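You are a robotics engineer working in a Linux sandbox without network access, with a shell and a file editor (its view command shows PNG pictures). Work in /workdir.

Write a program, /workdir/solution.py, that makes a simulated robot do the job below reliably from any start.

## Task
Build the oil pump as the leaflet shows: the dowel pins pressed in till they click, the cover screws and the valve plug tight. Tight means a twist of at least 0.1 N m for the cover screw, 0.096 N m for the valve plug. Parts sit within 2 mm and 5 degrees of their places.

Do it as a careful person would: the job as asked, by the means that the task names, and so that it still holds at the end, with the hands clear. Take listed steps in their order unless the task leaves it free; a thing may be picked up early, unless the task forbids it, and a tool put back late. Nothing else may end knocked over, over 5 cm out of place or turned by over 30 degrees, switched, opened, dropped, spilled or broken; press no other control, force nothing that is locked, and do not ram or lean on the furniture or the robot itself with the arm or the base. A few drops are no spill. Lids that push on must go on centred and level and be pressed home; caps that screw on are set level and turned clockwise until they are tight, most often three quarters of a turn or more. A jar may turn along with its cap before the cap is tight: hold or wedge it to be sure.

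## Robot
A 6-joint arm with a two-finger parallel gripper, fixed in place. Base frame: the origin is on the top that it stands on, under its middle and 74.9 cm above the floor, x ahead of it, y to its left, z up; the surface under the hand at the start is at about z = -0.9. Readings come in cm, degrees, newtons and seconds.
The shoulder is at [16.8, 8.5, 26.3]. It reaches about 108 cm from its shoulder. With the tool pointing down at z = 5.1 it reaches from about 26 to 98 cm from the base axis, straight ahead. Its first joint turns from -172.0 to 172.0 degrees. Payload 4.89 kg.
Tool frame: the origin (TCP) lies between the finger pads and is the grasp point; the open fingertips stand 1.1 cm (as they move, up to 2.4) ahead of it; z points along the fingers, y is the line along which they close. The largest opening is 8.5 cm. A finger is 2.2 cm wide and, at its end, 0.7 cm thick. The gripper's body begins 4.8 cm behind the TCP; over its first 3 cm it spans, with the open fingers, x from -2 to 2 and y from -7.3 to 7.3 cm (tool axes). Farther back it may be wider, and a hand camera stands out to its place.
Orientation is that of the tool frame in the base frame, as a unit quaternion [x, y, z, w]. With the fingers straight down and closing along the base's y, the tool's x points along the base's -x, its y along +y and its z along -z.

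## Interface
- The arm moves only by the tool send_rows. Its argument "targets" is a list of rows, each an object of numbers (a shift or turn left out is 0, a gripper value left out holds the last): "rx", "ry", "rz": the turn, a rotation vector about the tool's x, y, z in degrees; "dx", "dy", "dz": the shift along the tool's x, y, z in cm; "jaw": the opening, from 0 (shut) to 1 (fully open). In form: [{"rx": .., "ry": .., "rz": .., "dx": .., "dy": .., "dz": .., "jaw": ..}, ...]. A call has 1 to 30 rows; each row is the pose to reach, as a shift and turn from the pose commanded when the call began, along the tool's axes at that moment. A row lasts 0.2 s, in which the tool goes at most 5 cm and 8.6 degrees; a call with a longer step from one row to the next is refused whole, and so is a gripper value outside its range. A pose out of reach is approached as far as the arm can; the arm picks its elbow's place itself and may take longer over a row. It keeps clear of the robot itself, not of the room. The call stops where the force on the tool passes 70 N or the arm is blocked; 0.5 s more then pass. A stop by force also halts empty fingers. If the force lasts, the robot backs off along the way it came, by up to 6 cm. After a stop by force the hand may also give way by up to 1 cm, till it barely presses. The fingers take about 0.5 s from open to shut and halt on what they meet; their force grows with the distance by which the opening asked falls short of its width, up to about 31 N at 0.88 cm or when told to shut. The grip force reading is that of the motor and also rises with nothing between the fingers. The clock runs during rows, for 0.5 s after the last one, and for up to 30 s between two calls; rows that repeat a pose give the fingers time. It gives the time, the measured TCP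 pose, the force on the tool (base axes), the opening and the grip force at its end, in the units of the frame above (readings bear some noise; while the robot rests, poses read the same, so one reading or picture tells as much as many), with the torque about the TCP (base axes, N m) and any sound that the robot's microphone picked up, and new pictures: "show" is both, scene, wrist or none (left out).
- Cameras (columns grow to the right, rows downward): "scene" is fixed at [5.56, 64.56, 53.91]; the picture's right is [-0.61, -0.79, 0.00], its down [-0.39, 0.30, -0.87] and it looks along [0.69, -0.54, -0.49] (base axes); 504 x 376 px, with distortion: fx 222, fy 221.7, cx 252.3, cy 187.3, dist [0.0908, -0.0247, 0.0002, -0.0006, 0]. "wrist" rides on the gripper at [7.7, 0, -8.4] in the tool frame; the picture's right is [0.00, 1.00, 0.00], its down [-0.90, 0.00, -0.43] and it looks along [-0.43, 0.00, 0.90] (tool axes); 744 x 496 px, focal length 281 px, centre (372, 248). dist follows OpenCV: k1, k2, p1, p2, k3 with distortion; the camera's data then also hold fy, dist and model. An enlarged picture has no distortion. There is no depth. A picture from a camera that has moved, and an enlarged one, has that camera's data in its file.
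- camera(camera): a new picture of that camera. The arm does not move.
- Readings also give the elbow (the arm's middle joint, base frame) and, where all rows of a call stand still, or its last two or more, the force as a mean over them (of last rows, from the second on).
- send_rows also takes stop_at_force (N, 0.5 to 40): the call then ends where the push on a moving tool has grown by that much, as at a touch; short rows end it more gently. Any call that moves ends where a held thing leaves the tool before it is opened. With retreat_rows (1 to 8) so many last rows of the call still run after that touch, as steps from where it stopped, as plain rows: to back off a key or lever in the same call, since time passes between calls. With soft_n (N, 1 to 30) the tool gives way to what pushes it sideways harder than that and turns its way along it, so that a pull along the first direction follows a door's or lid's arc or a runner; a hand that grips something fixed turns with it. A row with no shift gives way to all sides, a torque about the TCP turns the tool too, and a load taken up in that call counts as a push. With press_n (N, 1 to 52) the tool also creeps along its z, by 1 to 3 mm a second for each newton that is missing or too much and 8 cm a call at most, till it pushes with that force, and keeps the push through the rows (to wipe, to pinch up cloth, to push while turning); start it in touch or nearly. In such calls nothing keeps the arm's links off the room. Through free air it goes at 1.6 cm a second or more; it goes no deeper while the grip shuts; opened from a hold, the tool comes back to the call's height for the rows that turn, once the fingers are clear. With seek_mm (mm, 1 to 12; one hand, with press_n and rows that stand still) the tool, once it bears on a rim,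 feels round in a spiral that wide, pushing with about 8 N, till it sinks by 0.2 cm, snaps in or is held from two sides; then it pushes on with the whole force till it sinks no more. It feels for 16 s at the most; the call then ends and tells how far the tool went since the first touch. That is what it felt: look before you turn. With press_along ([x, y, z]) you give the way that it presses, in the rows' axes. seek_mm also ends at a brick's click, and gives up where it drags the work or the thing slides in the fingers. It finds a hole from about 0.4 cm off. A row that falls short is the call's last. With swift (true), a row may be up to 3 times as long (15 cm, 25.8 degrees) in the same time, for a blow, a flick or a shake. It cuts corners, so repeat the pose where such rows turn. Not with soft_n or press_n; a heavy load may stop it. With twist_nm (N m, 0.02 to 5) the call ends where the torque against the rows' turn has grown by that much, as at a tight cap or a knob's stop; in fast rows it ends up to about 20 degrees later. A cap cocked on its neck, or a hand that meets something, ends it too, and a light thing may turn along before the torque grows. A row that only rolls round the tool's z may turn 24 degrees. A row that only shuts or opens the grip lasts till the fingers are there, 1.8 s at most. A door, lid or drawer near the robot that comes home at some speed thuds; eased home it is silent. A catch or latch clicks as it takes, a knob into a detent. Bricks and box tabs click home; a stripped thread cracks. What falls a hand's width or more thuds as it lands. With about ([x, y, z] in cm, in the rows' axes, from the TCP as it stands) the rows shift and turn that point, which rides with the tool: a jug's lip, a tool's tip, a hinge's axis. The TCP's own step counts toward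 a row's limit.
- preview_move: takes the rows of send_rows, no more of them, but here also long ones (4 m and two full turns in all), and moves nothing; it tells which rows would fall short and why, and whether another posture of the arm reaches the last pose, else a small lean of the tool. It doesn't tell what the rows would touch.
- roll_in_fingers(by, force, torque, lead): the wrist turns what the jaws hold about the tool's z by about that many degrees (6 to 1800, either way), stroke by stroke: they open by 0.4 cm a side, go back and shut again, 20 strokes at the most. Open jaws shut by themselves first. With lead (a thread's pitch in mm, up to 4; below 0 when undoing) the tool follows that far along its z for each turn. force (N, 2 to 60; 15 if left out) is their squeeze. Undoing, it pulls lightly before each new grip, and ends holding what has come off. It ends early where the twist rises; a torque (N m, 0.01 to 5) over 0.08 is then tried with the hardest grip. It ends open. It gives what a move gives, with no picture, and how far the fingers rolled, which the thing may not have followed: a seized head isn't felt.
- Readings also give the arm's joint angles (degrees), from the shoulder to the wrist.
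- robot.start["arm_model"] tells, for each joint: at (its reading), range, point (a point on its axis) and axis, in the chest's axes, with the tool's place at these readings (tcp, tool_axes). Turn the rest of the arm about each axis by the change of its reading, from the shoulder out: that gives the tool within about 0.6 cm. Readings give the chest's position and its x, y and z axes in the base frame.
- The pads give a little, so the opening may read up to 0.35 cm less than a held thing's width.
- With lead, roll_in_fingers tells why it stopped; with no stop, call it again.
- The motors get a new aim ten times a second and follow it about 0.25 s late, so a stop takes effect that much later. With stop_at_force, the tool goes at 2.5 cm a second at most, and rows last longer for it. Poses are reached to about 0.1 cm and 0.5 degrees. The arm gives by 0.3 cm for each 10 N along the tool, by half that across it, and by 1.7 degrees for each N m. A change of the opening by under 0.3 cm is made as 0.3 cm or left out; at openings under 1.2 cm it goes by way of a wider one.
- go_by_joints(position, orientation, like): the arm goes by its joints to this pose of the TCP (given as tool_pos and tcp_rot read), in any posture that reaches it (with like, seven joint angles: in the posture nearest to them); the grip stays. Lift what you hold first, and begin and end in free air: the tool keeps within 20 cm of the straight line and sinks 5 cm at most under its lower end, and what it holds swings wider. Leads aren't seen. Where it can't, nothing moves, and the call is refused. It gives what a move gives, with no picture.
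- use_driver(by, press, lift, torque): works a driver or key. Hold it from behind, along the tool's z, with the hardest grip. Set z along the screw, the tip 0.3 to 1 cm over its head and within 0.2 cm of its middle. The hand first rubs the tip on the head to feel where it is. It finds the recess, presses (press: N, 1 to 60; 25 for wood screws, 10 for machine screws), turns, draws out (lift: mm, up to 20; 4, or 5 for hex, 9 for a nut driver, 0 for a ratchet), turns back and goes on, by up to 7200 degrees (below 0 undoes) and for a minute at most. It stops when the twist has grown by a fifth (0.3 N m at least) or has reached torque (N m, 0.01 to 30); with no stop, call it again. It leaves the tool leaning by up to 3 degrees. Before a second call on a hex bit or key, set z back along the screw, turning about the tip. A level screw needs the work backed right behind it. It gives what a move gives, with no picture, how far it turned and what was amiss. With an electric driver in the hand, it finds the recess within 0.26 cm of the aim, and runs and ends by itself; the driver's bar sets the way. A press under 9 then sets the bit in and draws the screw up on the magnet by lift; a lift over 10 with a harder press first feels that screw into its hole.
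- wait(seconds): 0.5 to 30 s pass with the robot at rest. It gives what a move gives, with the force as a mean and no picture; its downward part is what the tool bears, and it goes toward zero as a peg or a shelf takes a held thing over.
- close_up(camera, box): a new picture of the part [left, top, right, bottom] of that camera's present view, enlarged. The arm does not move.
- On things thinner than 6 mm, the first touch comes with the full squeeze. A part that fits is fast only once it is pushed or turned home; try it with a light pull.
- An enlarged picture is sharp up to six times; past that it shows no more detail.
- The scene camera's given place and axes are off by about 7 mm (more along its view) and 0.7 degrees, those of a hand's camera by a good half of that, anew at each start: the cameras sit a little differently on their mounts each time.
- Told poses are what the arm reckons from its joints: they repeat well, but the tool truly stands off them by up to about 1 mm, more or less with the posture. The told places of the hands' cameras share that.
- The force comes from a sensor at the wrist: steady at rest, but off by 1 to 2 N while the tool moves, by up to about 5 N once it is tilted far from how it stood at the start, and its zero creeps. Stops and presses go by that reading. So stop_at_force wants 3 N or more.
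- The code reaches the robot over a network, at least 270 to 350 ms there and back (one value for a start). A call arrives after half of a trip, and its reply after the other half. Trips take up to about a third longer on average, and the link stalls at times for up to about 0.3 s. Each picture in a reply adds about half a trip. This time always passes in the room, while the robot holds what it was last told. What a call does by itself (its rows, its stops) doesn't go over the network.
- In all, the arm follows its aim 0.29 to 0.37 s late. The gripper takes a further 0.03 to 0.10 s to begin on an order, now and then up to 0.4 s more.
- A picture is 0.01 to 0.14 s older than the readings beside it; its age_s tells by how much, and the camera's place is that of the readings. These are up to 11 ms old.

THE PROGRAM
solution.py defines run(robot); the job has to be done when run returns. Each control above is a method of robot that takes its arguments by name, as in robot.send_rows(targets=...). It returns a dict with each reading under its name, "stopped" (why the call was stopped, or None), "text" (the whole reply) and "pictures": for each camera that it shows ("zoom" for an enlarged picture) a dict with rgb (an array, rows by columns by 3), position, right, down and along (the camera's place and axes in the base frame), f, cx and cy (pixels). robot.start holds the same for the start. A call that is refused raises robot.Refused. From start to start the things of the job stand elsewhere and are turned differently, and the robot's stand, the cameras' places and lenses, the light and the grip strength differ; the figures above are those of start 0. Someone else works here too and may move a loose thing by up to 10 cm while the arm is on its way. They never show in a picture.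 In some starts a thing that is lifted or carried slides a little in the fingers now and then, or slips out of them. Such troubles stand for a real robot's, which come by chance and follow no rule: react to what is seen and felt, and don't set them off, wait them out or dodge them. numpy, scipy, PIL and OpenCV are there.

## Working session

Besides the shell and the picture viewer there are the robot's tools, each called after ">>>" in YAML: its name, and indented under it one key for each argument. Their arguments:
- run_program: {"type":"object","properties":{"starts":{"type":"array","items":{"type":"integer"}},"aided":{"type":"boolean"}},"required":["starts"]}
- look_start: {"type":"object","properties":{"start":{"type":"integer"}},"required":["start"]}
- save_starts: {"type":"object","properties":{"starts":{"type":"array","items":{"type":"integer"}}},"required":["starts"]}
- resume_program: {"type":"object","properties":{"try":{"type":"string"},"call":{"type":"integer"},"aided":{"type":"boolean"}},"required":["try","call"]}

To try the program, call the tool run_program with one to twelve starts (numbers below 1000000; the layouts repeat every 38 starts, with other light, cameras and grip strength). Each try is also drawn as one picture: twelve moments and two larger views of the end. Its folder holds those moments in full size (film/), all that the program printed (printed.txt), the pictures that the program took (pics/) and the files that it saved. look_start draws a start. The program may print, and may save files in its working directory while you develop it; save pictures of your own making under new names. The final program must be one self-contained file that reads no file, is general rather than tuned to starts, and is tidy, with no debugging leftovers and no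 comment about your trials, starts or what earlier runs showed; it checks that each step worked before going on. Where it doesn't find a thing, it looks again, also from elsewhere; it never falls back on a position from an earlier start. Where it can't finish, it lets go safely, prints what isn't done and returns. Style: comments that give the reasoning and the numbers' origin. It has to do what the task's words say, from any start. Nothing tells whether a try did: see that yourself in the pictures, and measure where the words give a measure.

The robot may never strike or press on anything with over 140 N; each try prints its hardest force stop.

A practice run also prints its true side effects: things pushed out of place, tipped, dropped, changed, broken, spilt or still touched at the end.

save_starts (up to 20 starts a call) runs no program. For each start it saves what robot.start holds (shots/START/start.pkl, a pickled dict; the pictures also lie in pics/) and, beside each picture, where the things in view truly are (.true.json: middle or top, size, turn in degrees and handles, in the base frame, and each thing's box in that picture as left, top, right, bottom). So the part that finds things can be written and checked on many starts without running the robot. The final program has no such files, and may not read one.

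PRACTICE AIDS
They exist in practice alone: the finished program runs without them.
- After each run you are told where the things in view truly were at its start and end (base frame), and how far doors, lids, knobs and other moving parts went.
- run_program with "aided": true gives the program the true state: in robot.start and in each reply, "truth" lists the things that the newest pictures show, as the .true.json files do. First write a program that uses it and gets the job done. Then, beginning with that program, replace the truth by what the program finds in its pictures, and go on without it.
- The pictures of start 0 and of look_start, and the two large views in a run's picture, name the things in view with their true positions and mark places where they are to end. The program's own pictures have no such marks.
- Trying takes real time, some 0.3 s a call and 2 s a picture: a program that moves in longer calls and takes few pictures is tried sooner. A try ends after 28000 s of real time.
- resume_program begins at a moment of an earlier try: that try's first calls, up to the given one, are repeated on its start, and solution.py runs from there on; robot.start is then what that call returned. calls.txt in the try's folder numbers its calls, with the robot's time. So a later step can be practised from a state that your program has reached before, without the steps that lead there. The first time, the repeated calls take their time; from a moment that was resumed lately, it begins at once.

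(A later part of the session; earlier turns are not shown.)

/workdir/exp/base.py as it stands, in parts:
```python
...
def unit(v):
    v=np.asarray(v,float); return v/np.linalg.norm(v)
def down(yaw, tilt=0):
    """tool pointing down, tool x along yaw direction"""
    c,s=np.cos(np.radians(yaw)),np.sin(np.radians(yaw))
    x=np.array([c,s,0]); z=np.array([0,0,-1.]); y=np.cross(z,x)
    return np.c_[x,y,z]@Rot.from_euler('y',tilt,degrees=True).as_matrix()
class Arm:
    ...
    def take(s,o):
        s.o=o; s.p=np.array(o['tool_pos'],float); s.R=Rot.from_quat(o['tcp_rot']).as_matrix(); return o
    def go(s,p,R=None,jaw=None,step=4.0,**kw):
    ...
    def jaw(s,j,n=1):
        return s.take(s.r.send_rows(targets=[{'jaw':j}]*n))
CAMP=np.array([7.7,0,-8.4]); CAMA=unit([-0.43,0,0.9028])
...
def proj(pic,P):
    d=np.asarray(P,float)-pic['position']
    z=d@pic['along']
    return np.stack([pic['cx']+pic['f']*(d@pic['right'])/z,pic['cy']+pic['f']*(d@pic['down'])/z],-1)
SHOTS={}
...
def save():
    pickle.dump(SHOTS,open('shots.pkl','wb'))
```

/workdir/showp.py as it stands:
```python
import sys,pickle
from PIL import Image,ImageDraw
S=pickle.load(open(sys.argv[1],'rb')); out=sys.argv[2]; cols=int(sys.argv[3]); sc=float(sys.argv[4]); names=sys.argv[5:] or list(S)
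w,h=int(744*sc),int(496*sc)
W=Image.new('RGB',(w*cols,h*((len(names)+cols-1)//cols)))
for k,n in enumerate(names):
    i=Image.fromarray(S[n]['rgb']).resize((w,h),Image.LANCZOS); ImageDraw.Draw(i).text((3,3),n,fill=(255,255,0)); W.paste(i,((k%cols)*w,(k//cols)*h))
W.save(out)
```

View /workdir/pics/m.png

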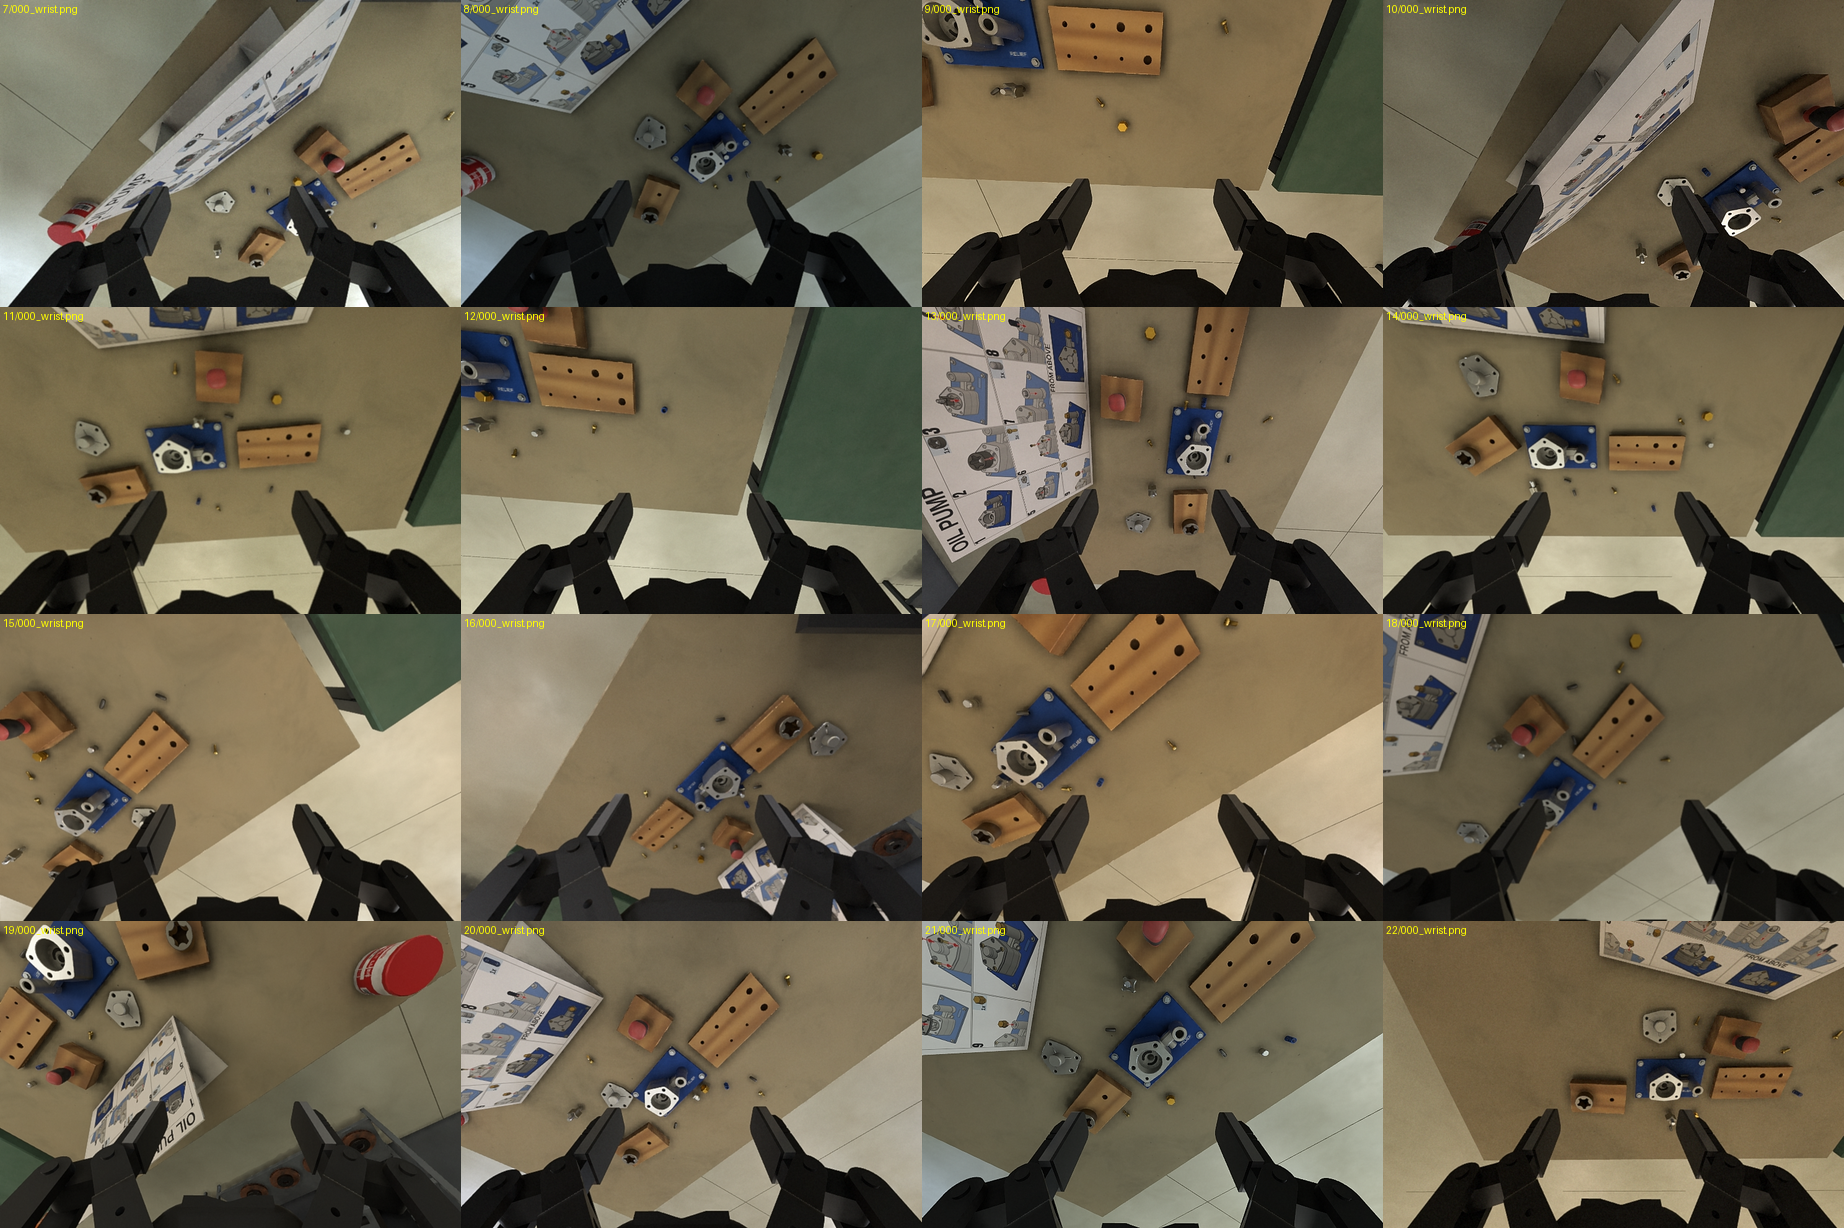

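View /workdir/pics/m2.png

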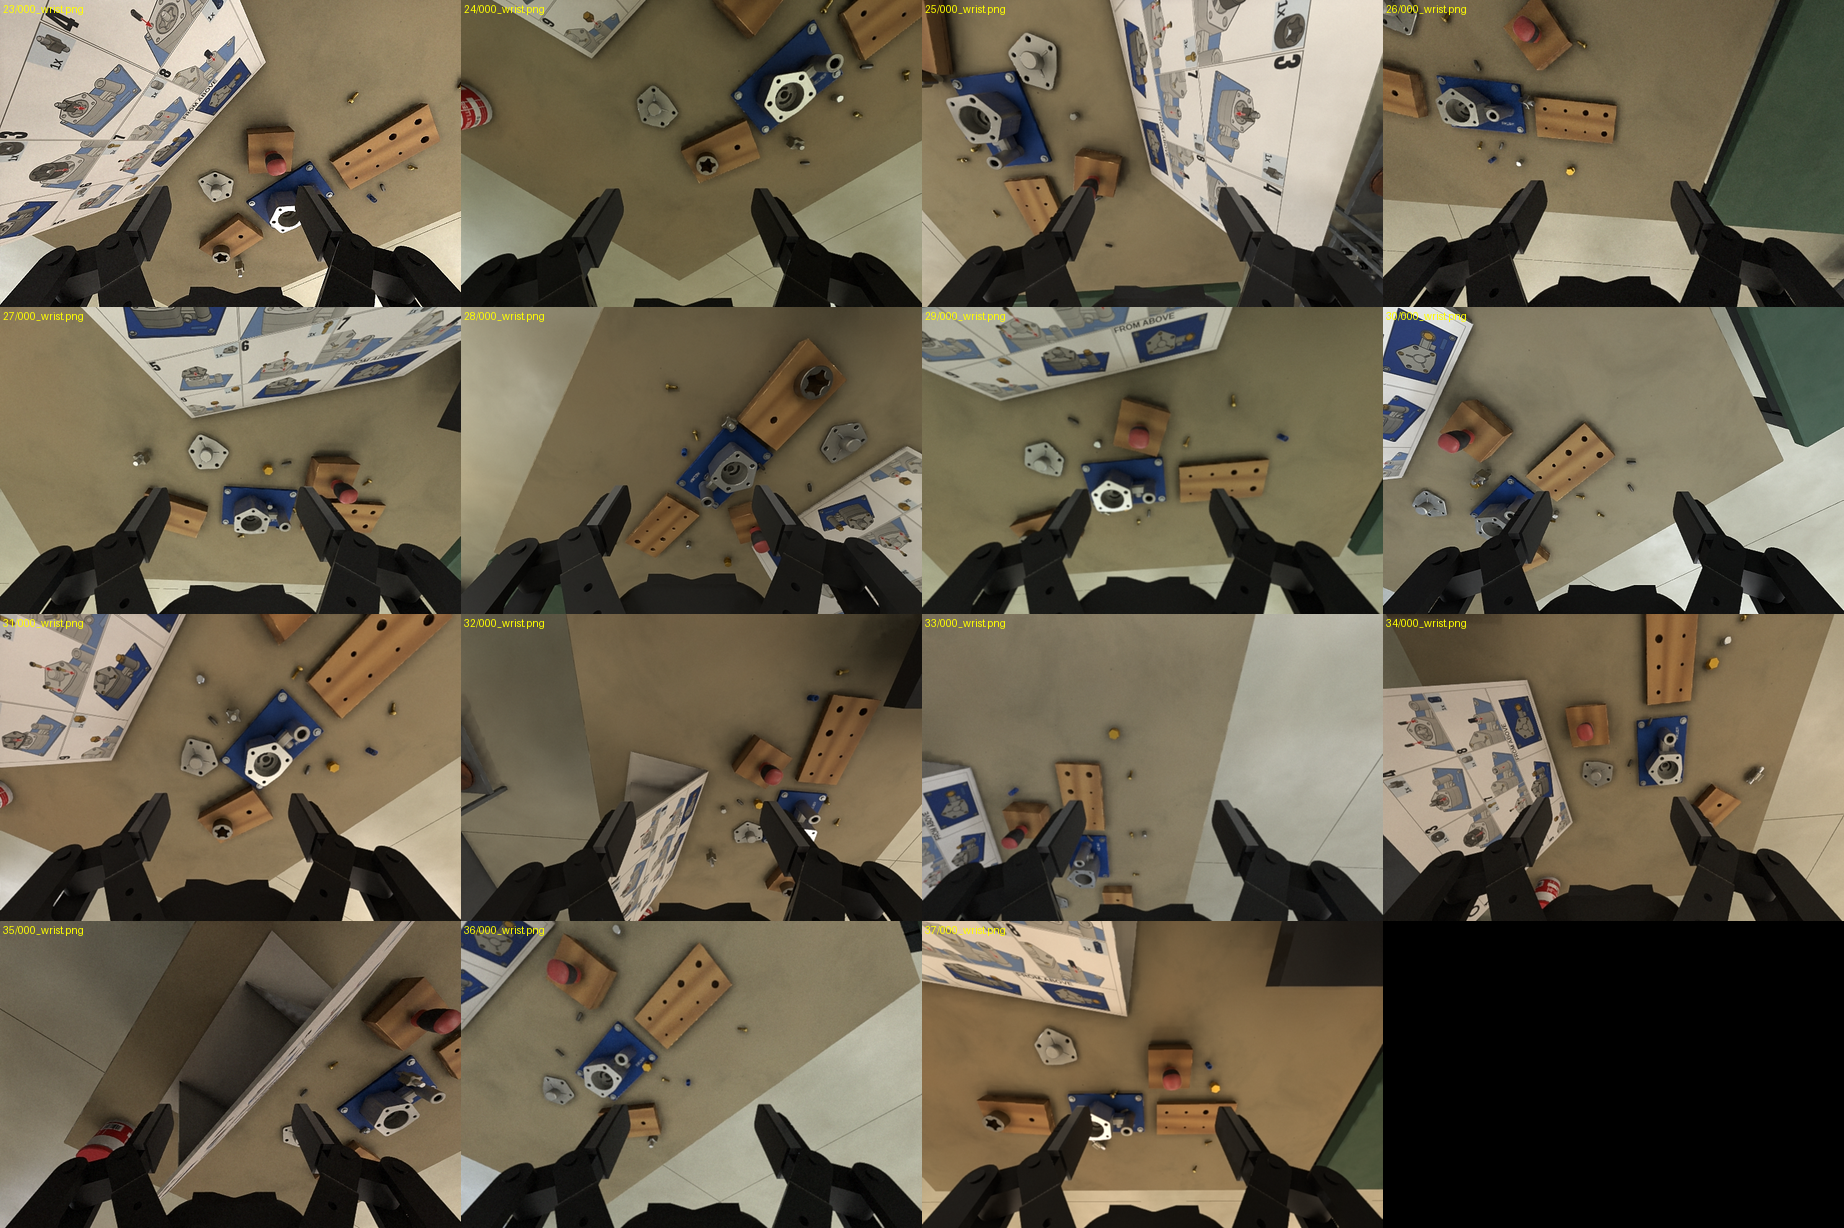

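View /workdir/pics/m3.png

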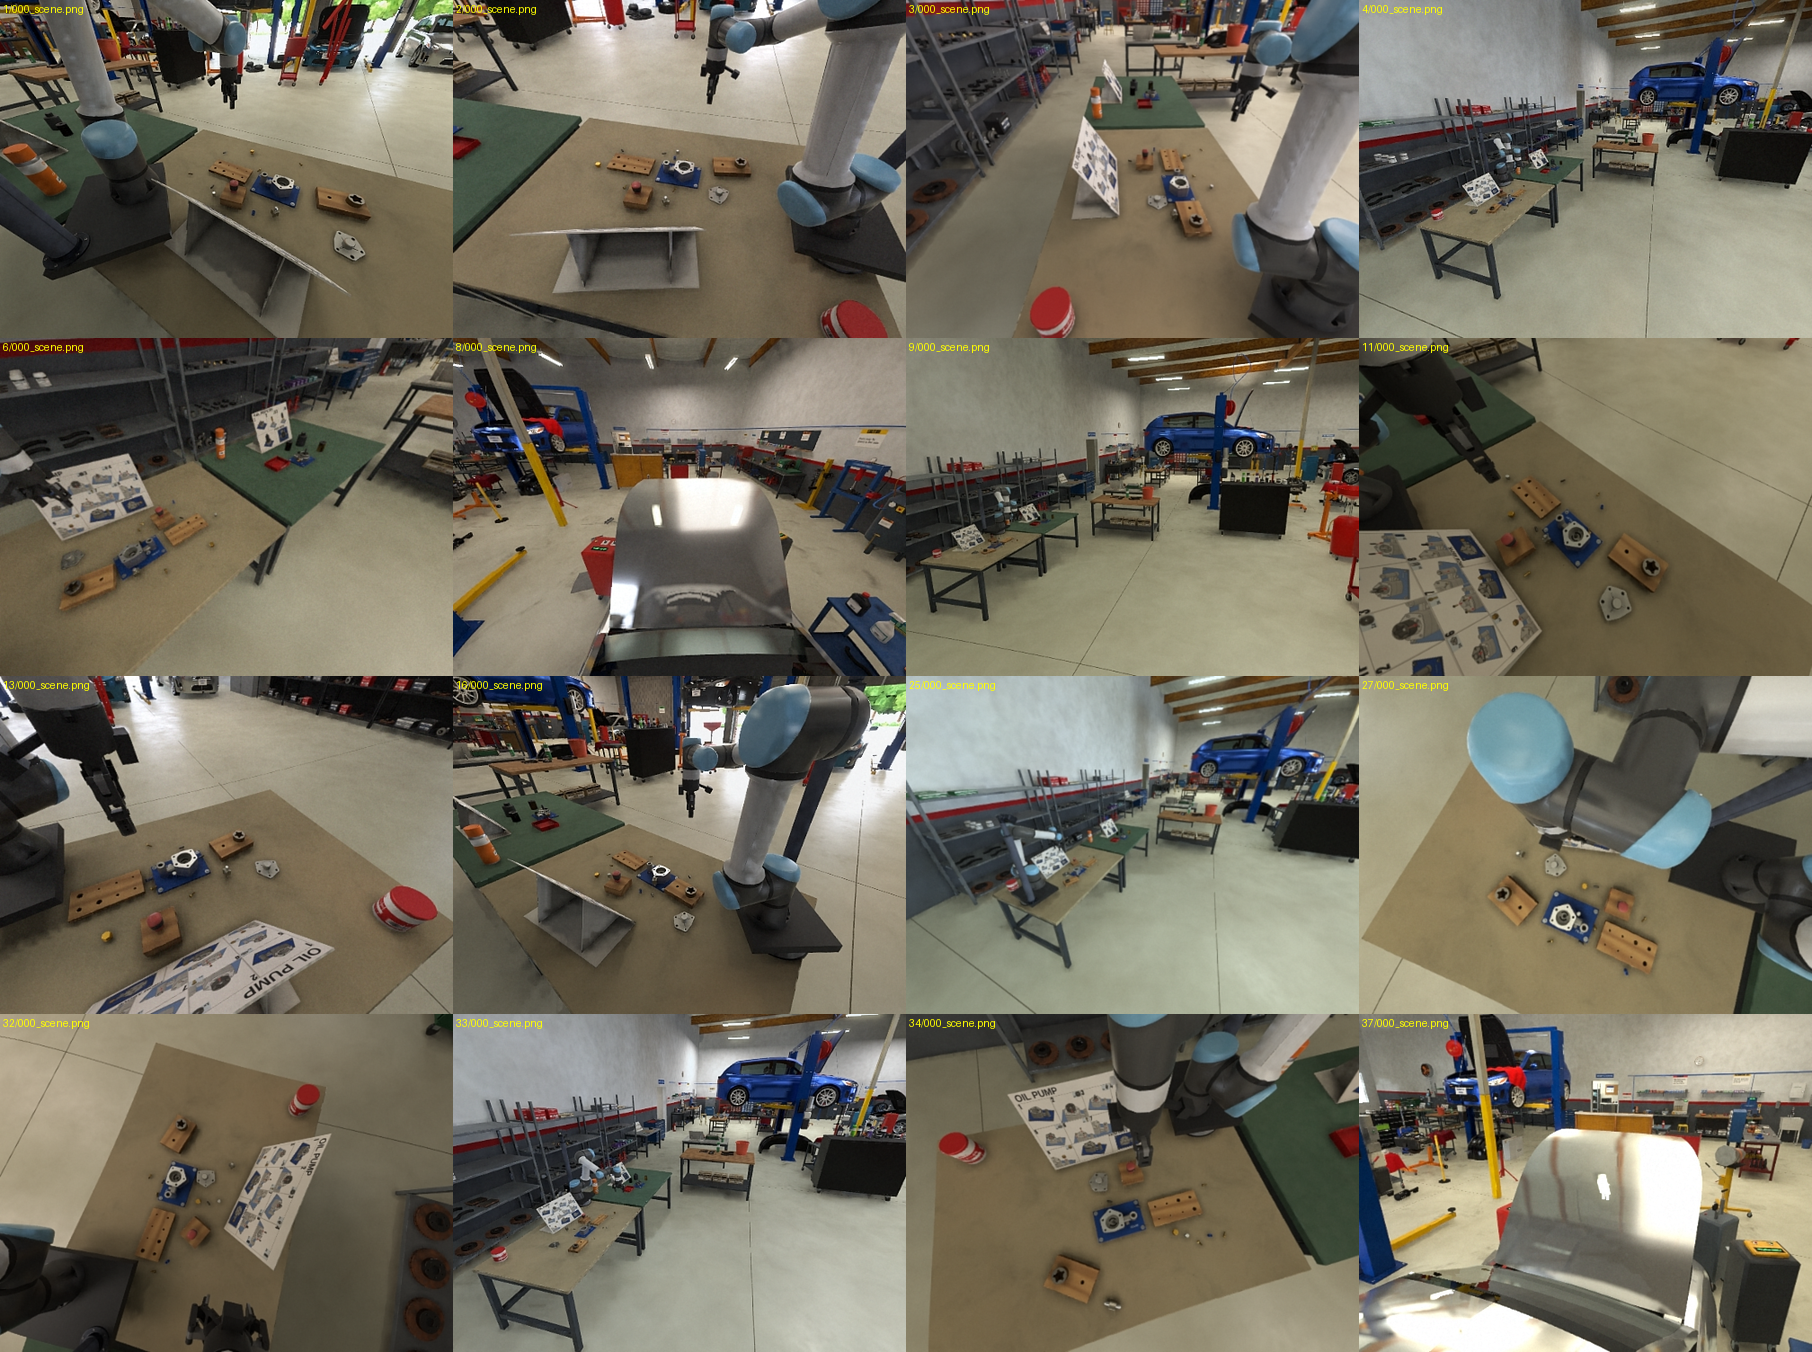

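```bash
cd /workdir; cat > exp/e3.py <<'E'
def run(robot):
    a=Arm(robot)
    c=robot.start['pictures']['scene']; print({k:v for k,v in c.items() if k!='rgb'})
    C=c['position']; 
    P=np.array([45,-28,36.])
    v=unit(P+[0,0,4]-C); yaw=np.degrees(np.arctan2(v[1],v[0])); el=np.degrees(np.arcsin(-v[2])); print(yaw,el)
    def zs(name,Q,w):
        u=proj(c,Q); w=c['f']*w/((Q-C)@c['along']); h=w*376/504
        l=min(max(0,u[0]-w/2),504-w); t=min(max(0,u[1]-h/2),376-h)
        o=robot.close_up(camera='scene',box=[int(l),int(t),int(l+w),int(t+h)])
        pic=o['pictures']['zoom']; pic['tool_p']=a.p.copy(); pic['tool_R']=a.R.copy(); pic['opening']=a.o['opening']; SHOTS[name]=pic
    P=np.array([45,-24,22.])
    v=unit(P+[0,0,4]-C); yaw=np.degrees(np.arctan2(v[1],v[0])); el=np.degrees(np.arcsin(-v[2])); print(yaw,el)
    a.go([45,-22,34])
    R=down(yaw+180,el)
    print(R[:,0],v)
    for nm,Rr in (('front',R),('side',R@Rot.from_euler('z',90,degrees=True).as_matrix())):
        print(a.go(P,Rr,show='both')['text'])
        for j in (1,0.6,0.3,0.15,0):
            o=a.jaw(j,2); print(j,o['opening'],o['finger_force'])
            if j in(1,0): zs(f'{nm}W{j}',a.p-a.R[:,2]*10,42)
            zs(f'{nm}{j}',a.p-a.R[:,2]*3,18)
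            if nm=='side':
                o=robot.close_up(camera='wrist',box=[192,230,552,470]); pic=o['pictures']['zoom']; pic['tool_p']=a.p.copy(); pic['tool_R']=a.R.copy(); pic['opening']=a.o['opening']; SHOTS[f'wr{j}']=pic
    save()
E
cat exp/base.py exp/e3.py > solution.py
```

```text
(no output)
```

>>> run_program:
  starts: [11]
  aided: true

```text
start 11: the program ran to its end; ended at 37 s after 32 calls; force stops 0; side effects: none; picture: runs/006_start11/film.png
truly, at the start (base frame, cm): outer rotor middle [60.7, -70.9, 3.2], turned 121.0 degrees; inner rotor middle [41.6, -42.6, 2.0], turned 170.0 degrees; pump cover middle [46.5, -70.3, 0.6], turned -21.0 degrees; relief plunger middle [44.3, -7.6, 0.1], turned 65.0 degrees; relief spring middle [65.5, -45.0, 0.2], turned 53.0 degrees; dowel pin middle [61.8, -23.7, -0.5], turned -100.0 degrees; dowel pin middle [40.8, -35.8, -0.5], turned -17.0 degrees; cover screw middle [30.6, -47.3, -0.5], turned -130.0 degrees; cover screw middle [69.0, -39.2, -0.5], turned 82.0 degrees; valve plug middle [36.9, -25.1, 0.2], turned 102.0 degrees; stubby screwdriver middle [32.3, -37.8, 4.7], turned -179.0 degrees; screwdriver stand middle [32.6, -37.8, 1.2], turned 86.0 degrees; leaflet middle [15.3, -42.4, 12.4], turned 96.0 degrees; screw block middle [48.3, -23.5, 0.0], turned 95.0 degrees
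truly, at the end (base frame, cm): outer rotor middle [60.7, -70.9, 3.2], turned 121.0 degrees; inner rotor middle [41.6, -42.6, 2.0], turned 170.0 degrees; pump cover middle [46.5, -70.3, 0.6], turned -21.0 degrees; relief plunger middle [44.3, -7.6, 0.1], turned 65.0 degrees; dowel pin middle [61.8, -23.7, -0.5], turned -100.0 degrees; dowel pin middle [40.8, -35.8, -0.5], turned -17.0 degrees; cover screw middle [30.6, -47.3, -0.5], turned -130.0 degrees; cover screw middle [55.0, -49.5, 0.3], turned 55.0 degrees; valve plug middle [36.9, -25.1, 0.2], turned 102.0 degrees; screw block middle [48.3, -23.5, 0.0], turned 95.0 degrees; stubby screwdriver middle [32.3, -37.8, 4.7], turned -179.0 degrees; screwdriver stand middle [32.6, -37.8, 1.2], turned 86.0 degrees; leaflet middle [15.3, -42.4, 12.4], turned 96.0 degrees
{'position': array([ 40.26, -64.68,  54.99]), 'right': array([ 0.7619, -0.6477,  0.    ]), 'down': array([-0.5595, -0.658 , -0.504 ]), 'along': array([ 0.3264,  0.384 , -0.8637]), 'f': 178.3, 'cx': 252.3, 'cy': 187.3, 'fy': 178.0, 'dist': array([ 0.0908, -0.0247,  0.0002, -0.0006,  0.    ]), 'model': 'radial', 'age_s': 0.093}
82.63671697644487 22.06268692169954
83.35391232150613 35.29262686022256
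[-0.09446524 -0.81072699  0.57775259] [ 0.09446524  0.81072699 -0.57775259]
time: 5.3
tool_pos: [44.97, -24.02, 22.06]
tcp_rot: [-0.634, 0.711, -0.202, -0.226]
ft_force: [1.6, -3.0, -1.4]
wrist_torque: [0.16, 0.19, -0.11]
opening: 8.51
finger_force: 0.0
joint angles: [-32.7, 6.1, 0.0, 133.2, 156.7, 121.3, -120.9]
elbow: [10.21, -1.9, 68.6]
joints allow a turn about the tool's z of: [290.0, -50.0]
chest position: [-0.0, 0.01, 26.31]
chest axes: [[1.0, 0.0, 0.0], [0.0, 1.0, 0.0], [0.0, 0.0, 1.0]]
1 8.51 0.0
0.6 5.11 0.1
0.3 2.52 0.1
0.15 1.31 0.2
0 0.0 28.3
time: 20.9
tool_pos: [45.0, -23.98, 21.95]
tcp_rot: [0.052, 0.952, -0.302, -0.019]
ft_force: [1.2, -2.4, -1.3]
wrist_torque: [0.11, 0.14, -0.09]
opening: 0.0
finger_force: 28.6
joint angles: [-32.6, 6.2, 0.0, 133.1, 156.4, 121.2, -31.1]
elbow: [10.31, -1.89, 68.6]
joints allow a turn about the tool's z of: [200.0, -140.0]
chest position: [-0.0, 0.01, 26.31]
chest axes: [[1.0, 0.0, 0.0], [0.0, 1.0, 0.0], [0.0, 0.0, 1.0]]
1 8.51 0.0
0.6 5.11 0.1
0.3 2.52 0.0
0.15 1.31 0.1
0 0.0 29.0
```

```bash
cd /workdir; cat > exp/rect_tool.py <<'E'
import pickle,numpy as np,cv2
exec(open('exp/base.py').read())
S=pickle.load(open('runs/006_start11/shots.pkl','rb'))
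def rect(n,ax,rng,zr,s):
    p=S[n]; U,Z=np.meshgrid(np.arange(rng[0],rng[1],1/s),np.arange(zr[0],zr[1],1/s))
    P=p['tool_p']+U[...,None]*p['tool_R'][:,ax]+Z[...,None]*p['tool_R'][:,2]
    uv=proj(p,P).astype(np.float32); im=cv2.remap(p['rgb'],uv[...,0],uv[...,1],cv2.INTER_CUBIC)
    im=(255*(im/255.)**0.55).astype(np.uint8)
    for k in range(int(rng[0]),int(rng[1])+1):
        for z in range(int(zr[0]),int(zr[1])+1):
            cv2.circle(im,(int((k-rng[0])*s),int((z-zr[0])*s)),2 if k%5==0 and z%5==0 else 1,(255,0,0) if k%5==0 or z%5==0 else (0,255,255),-1)
    cv2.putText(im,n,(5,20),0,.6,(255,255,0))
    return im
a=np.hstack([rect('frontW1',1,(-13,13),(-25,5),28),rect('sideW0',0,(-14,14),(-25,5),28)])
b=np.hstack([rect(f'front{j}',1,(-8,8),(-10,4),31.5) for j in (1,0.6,0.3)])
c=np.hstack([rect(f'front0',1,(-8,8),(-10,4),31.5),rect(f'side1',0,(-8,8),(-10,4),31.5),rect(f'side0',0,(-8,8),(-10,4),31.5)])
cv2.imwrite('pics/m.png',np.vstack([a,b,c])[...,::-1])
E
python3 exp/rect_tool.py; python3 showp.py runs/006_start11/shots.pkl pics/m2.png 2 1 wr1 wr0.6 wr0.15 wr0 sideW0 frontW0
```

```text
(no output)
```

View /workdir/pics/m.png

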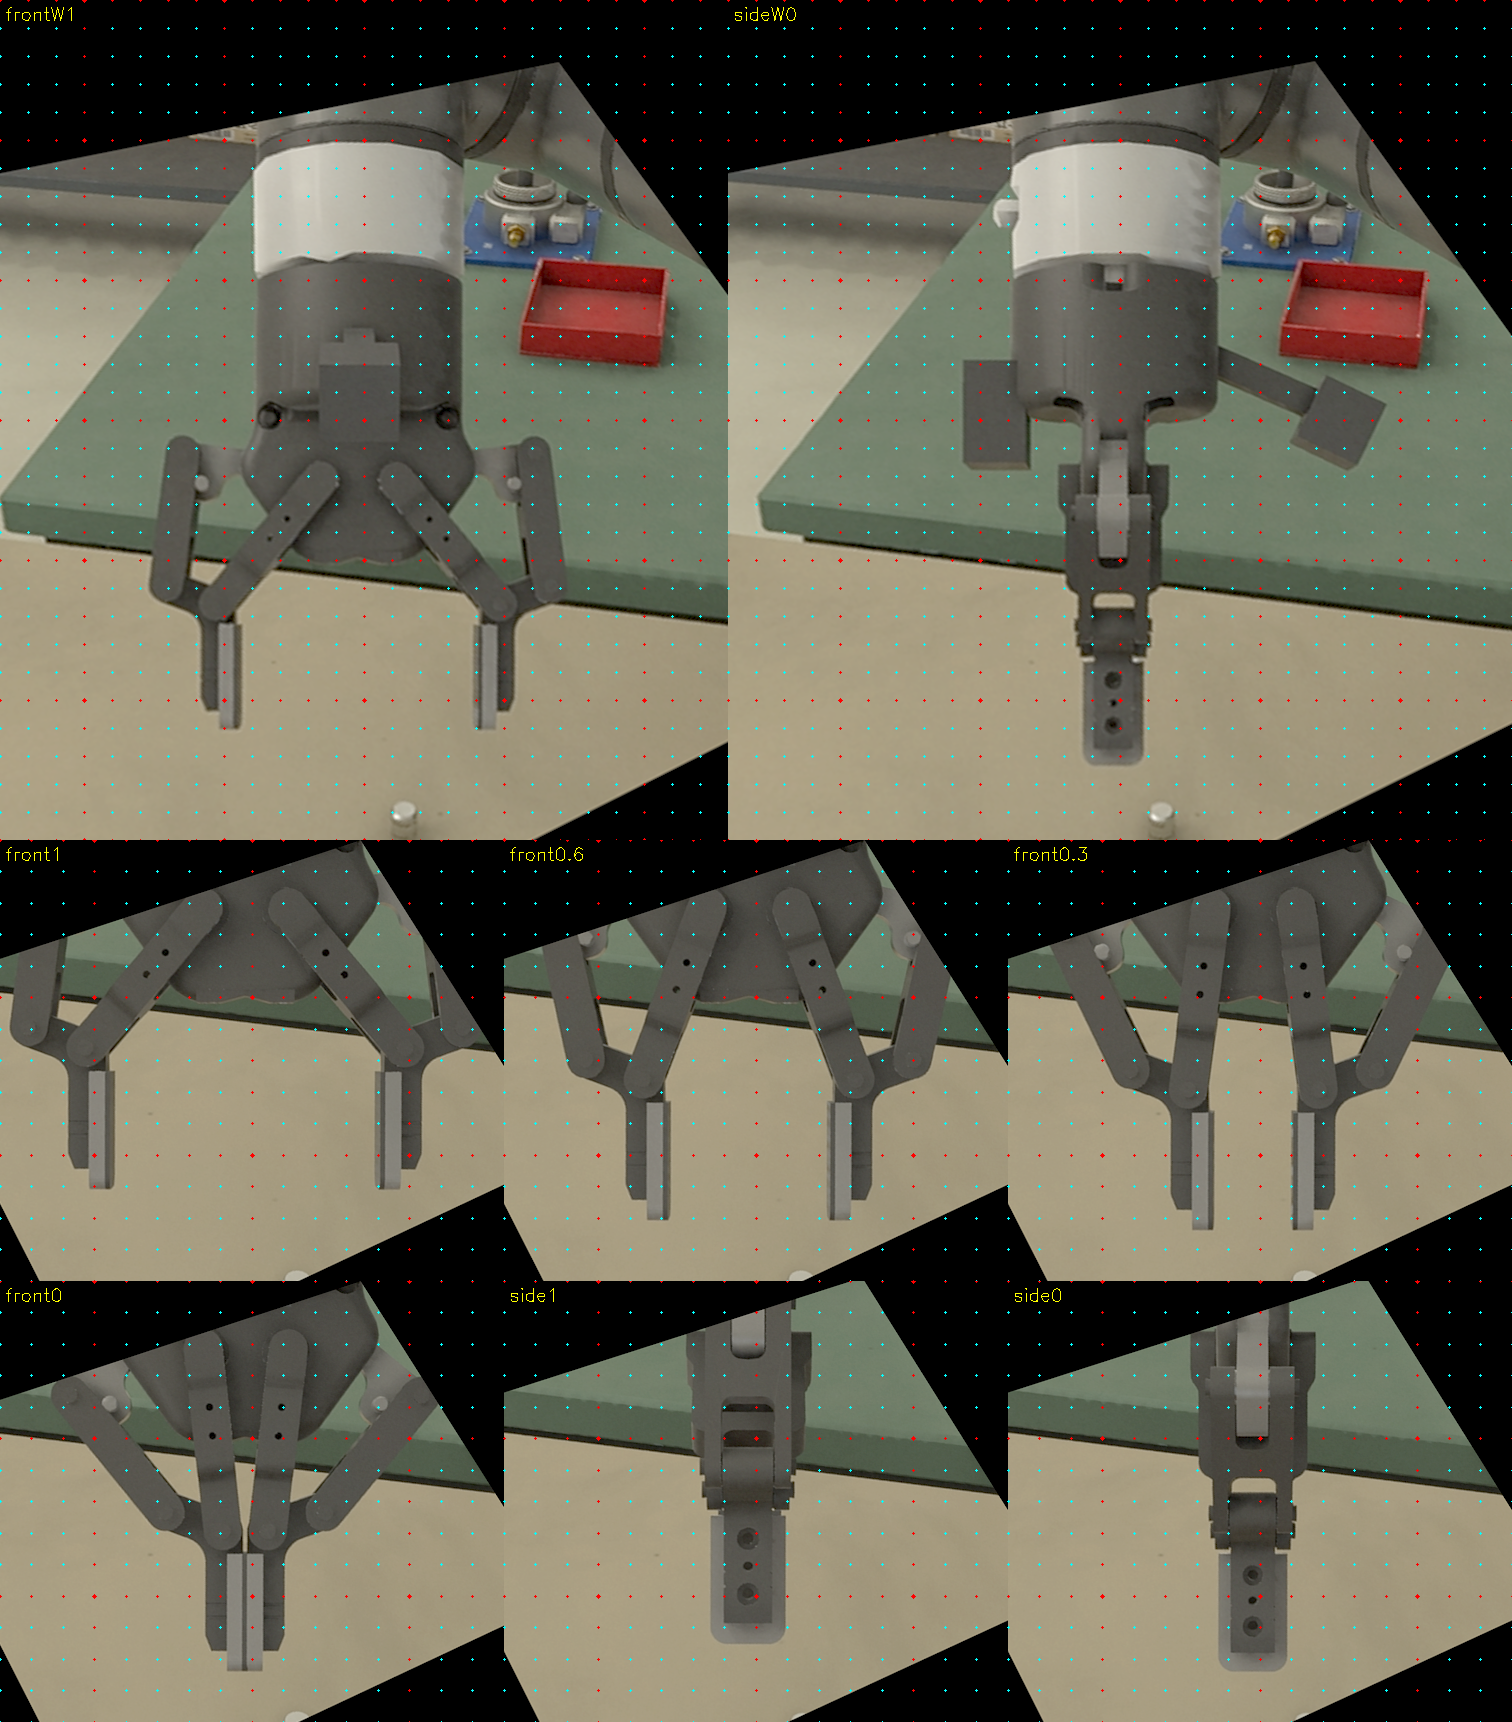

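View /workdir/pics/m2.png

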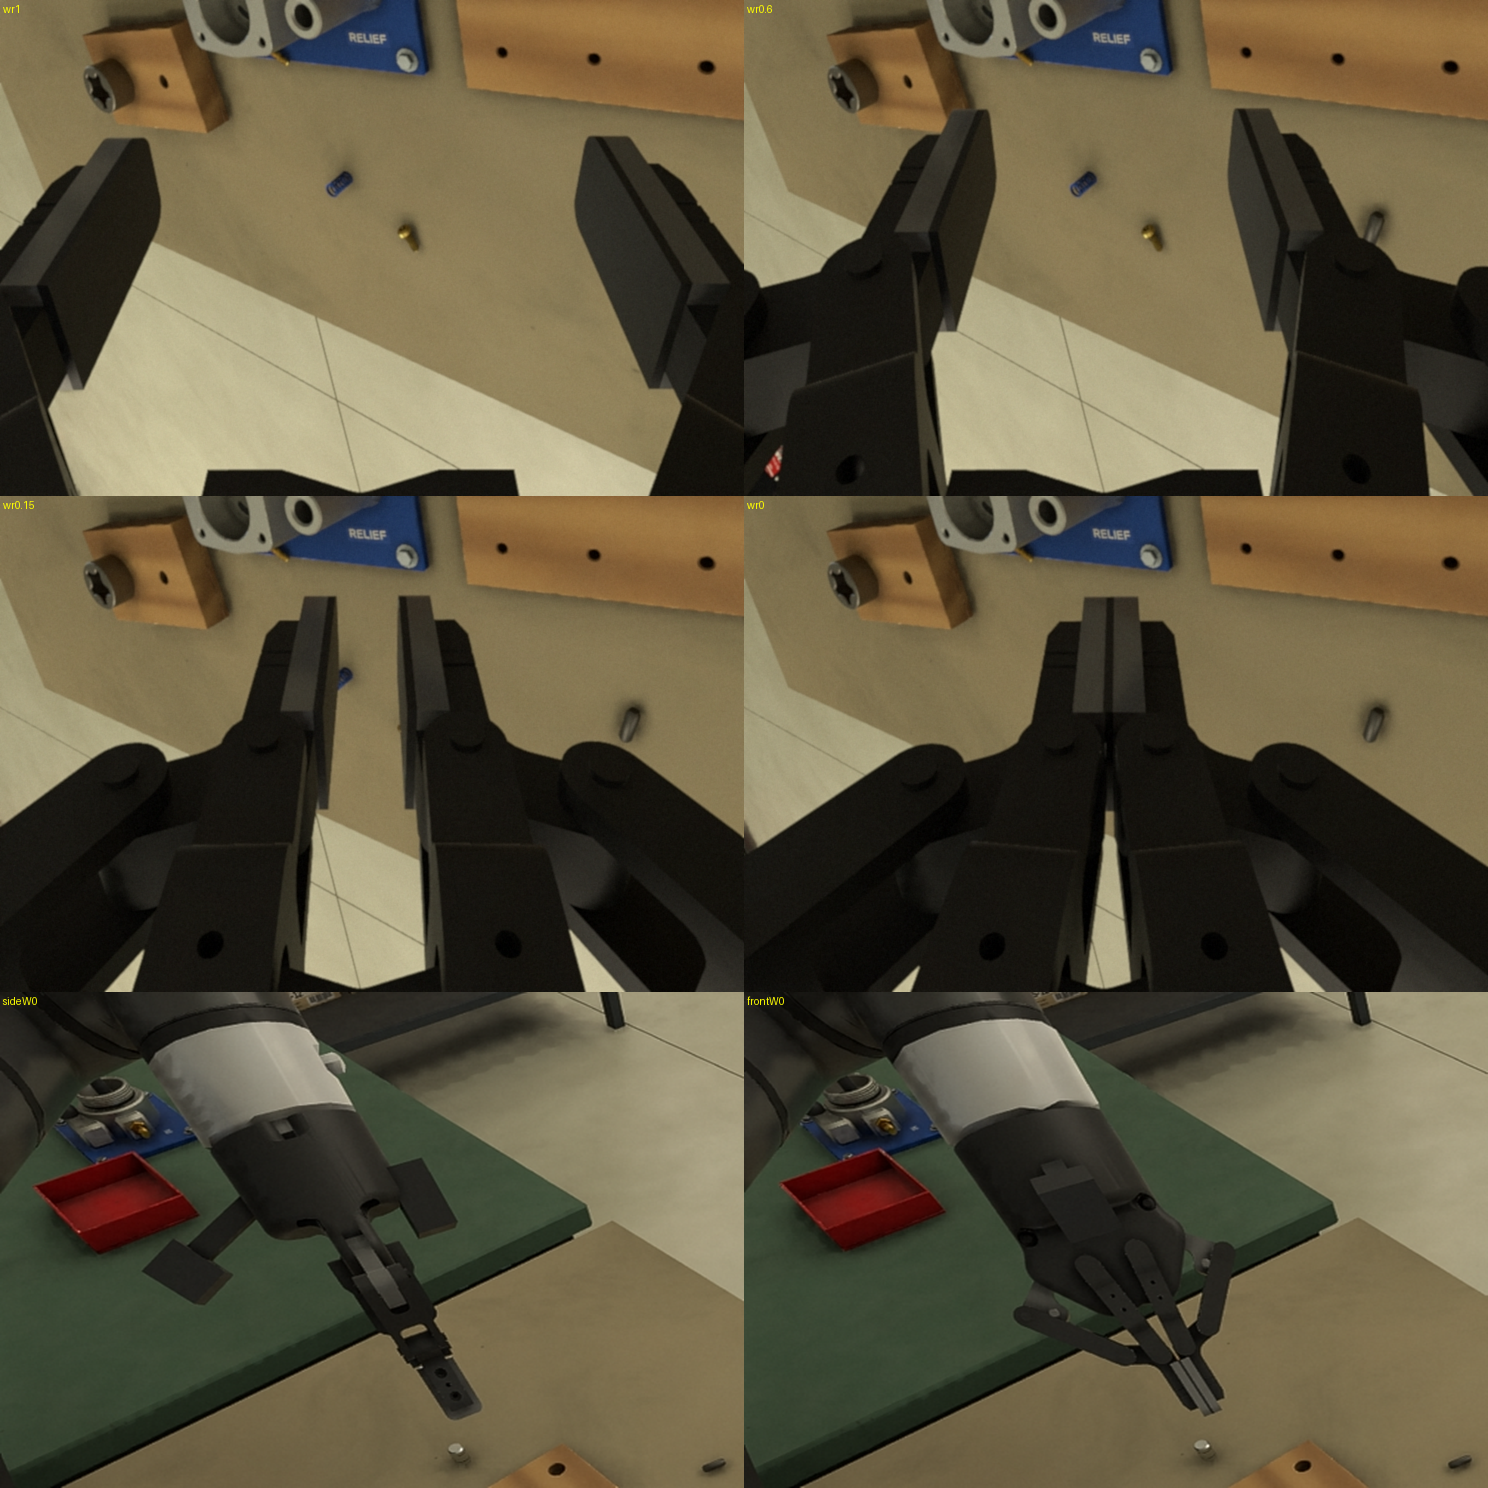

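```bash
cd /workdir; python3 -c "
import pickle,numpy as np
P=[];A=[]
for i in range(38):
    s=pickle.load(open(f'shots/{i}/start.pkl','rb')); m=s['arm_model']; w=s['pictures']['wrist']
    R=np.array(m['tool_axes']).T
    P.append(R.T@(w['position']-s['tool_pos'])); A.append(R.T@np.c_[w['right'],w['down'],w['along']])
    if i<3: print(m)
np.set_printoptions(precision=5,suppress=True)
print(np.mean(P,0),np.std(P,0));print(np.mean(A,0),np.std(A,0))
"
cat > exp/e4.py <<'E'
def run(robot):
    a=Arm(robot)
    T={}
    def note(o):
        for t in o.get('truth') or []: T[(t['name'],tuple(t['centre']))]=t
    note(robot.start)
    a.go([a.p[0],a.p[1],42])
    az=np.degrees(np.arctan2(a.p[1],a.p[0]))
    for k,d in enumerate((0,-35,35,70,-70)):
        b=az+d
        if k>=3 and any(n=='leaflet' for n,c in T): break
        o=a.go([58*np.cos(np.radians(b)),58*np.sin(np.radians(b)),42],down(b+180),show='both'); note(o)
        SHOTS[f'high{k}']=o['pictures']['wrist']
    L=[t for (n,c),t in T.items() if n=='leaflet']
    L=min(L,key=lambda t:np.hypot(*t['centre'][:2])); print(L)
    ny=L['yaw']-90; n=np.array([np.cos(np.radians(ny)),np.sin(np.radians(ny)),0])
    R=down(ny,-15)
    C=np.array(L['centre'])+n*22+[0,0,28]
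    C=np.array(L['centre'])+n*17+[0,0,31]
    p=C-R@CAMP
    try:
        a.take(robot.go_by_joints(position=list(map(float,p+[0,0,6])),orientation=list(map(float,Rot.from_matrix(R).as_quat())),like=[a.o['joint angles'][0],0,0,100,100,90,0]))
    except robot.Refused as e: print(e)
    o=a.go(p,R,show='both'); note(o); print(o['joint angles'])
    w=o['pictures']['wrist']; SHOTS['leafw']=w
    t=np.array([-n[1],n[0],0]); cs=[np.array(L['centre'])+s*21*t+u*np.r_[-n[:2]*7,13.3] for s in(-1,1) for u in (-1,1)]
    uv=proj(w,cs); lo=np.maximum(uv.min(0)-15,0); hi=np.minimum(uv.max(0)+15,[744,496])
    o=robot.close_up(camera='wrist',box=[int(lo[0]),int(lo[1]),int(hi[0]),int(hi[1])]); SHOTS['leaf']=o['pictures']['zoom']
    pickle.dump(list(T.values()),open('truth.pkl','wb'))
    save()
E
cat exp/base.py exp/e4.py > solution.py
```

```text
{'at': [-51.82, -15.67, 0.0, 118.99, 103.32, 89.98, -51.82], 'range': [[-170.0, 170.0], [-95.0, 112.0], [0.0, 0.0], [2.0, 164.0], [-66.0, 273.0], [-170.0, 170.0], [-175.0, 175.0]], 'point': [[6.0, 0.0, 0.0], [16.85, 8.53, 0.0], [16.85, 8.53, 0.0], [-0.55, 9.46, 40.92], [23.03, -20.53, 31.9], [33.02, -12.67, 31.9], [39.2, -20.53, 21.9]], 'axis': [[0.0, 0.0, 1.0], [0.786, 0.6182, 0.0], [0.0, 0.0, 0.0], [0.786, 0.6182, 0.0], [-0.786, -0.6182, 0.0], [-0.6182, 0.786, -0.0001], [0.0003, 0.0002, -1.0]], 'slides': [False, False, False, False, False, False, False], 'tcp': [39.21, -20.53, 7.69], 'tool_axes': [[-1.0, -0.0001, -0.0003], [-0.0001, 1.0, 0.0002], [0.0003, 0.0002, -1.0]]}
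{'at': [16.01, 7.59, 0.0, 109.13, 116.73, 90.0, 16.01], 'range': [[-170.0, 170.0], [-95.0, 112.0], [0.0, 0.0], [2.0, 164.0], [-66.0, 273.0], [-170.0, 170.0], [-175.0, 175.0]], 'point': [[6.0, 0.0, 0.0], [2.19, 13.26, 0.0], [2.19, 13.26, 0.0], [11.2, 2.22, 42.13], [44.86, 11.88, 24.51], [41.36, 24.09, 24.51], [50.97, 26.84, 14.51]], 'axis': [[0.0, 0.0, 1.0], [-0.2758, 0.9612, 0.0], [0.0, 0.0, 0.0], [-0.2758, 0.9612, 0.0], [0.2758, -0.9612, 0.0], [-0.9612, -0.2758, -0.0002], [0.0002, 0.0, -1.0]], 'slides': [False, False, False, False, False, False, False], 'tcp': [50.97, 26.84, 0.31], 'tool_axes': [[-1.0, 0.0, -0.0002], [0.0, 1.0, 0.0], [0.0002, 0.0, -1.0]]}
{'at': [-53.9, 15.93, 0.0, 99.06, 114.97, 90.0, -53.91], 'range': [[-170.0, 170.0], [-95.0, 112.0], [0.0, 0.0], [2.0, 164.0], [-66.0, 273.0], [-170.0, 170.0], [-175.0, 175.0]], 'point': [[6.0, 0.0, 0.0], [17.15, 8.13, 0.0], [17.15, 8.13, 0.0], [13.44, -9.01, 40.87], [34.37, -37.72, 24.31], [44.63, -30.24, 24.31], [50.52, -38.32, 14.31]], 'axis': [[0.0, 0.0, 1.0], [0.808, 0.5891, 0.0], [0.0, 0.0, 0.0], [0.808, 0.5891, 0.0], [-0.808, -0.5891, 0.0], [-0.5891, 0.808, 0.0004], [-0.0003, 0.0003, -1.0]], 'slides': [False, False, False, False, False, False, False], 'tcp': [50.52, -38.31, 0.1], 'tool_axes': [[-1.0, -0.0002, 0.0003], [-0.0002, 1.0, 0.0003], [-0.0003, 0.0003, -1.0]]}
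[ 7.7252  -0.03592 -8.47156] [0.01523 0.01364 0.016  ]
[[ 0.00026 -0.90274 -0.43019]
 [ 1.       0.00022  0.00013]
 [ 0.      -0.43019  0.90274]] [[0.00089 0.00037 0.00081]
 [0.      0.0008  0.00083]
 [0.00073 0.00081 0.00038]]
```

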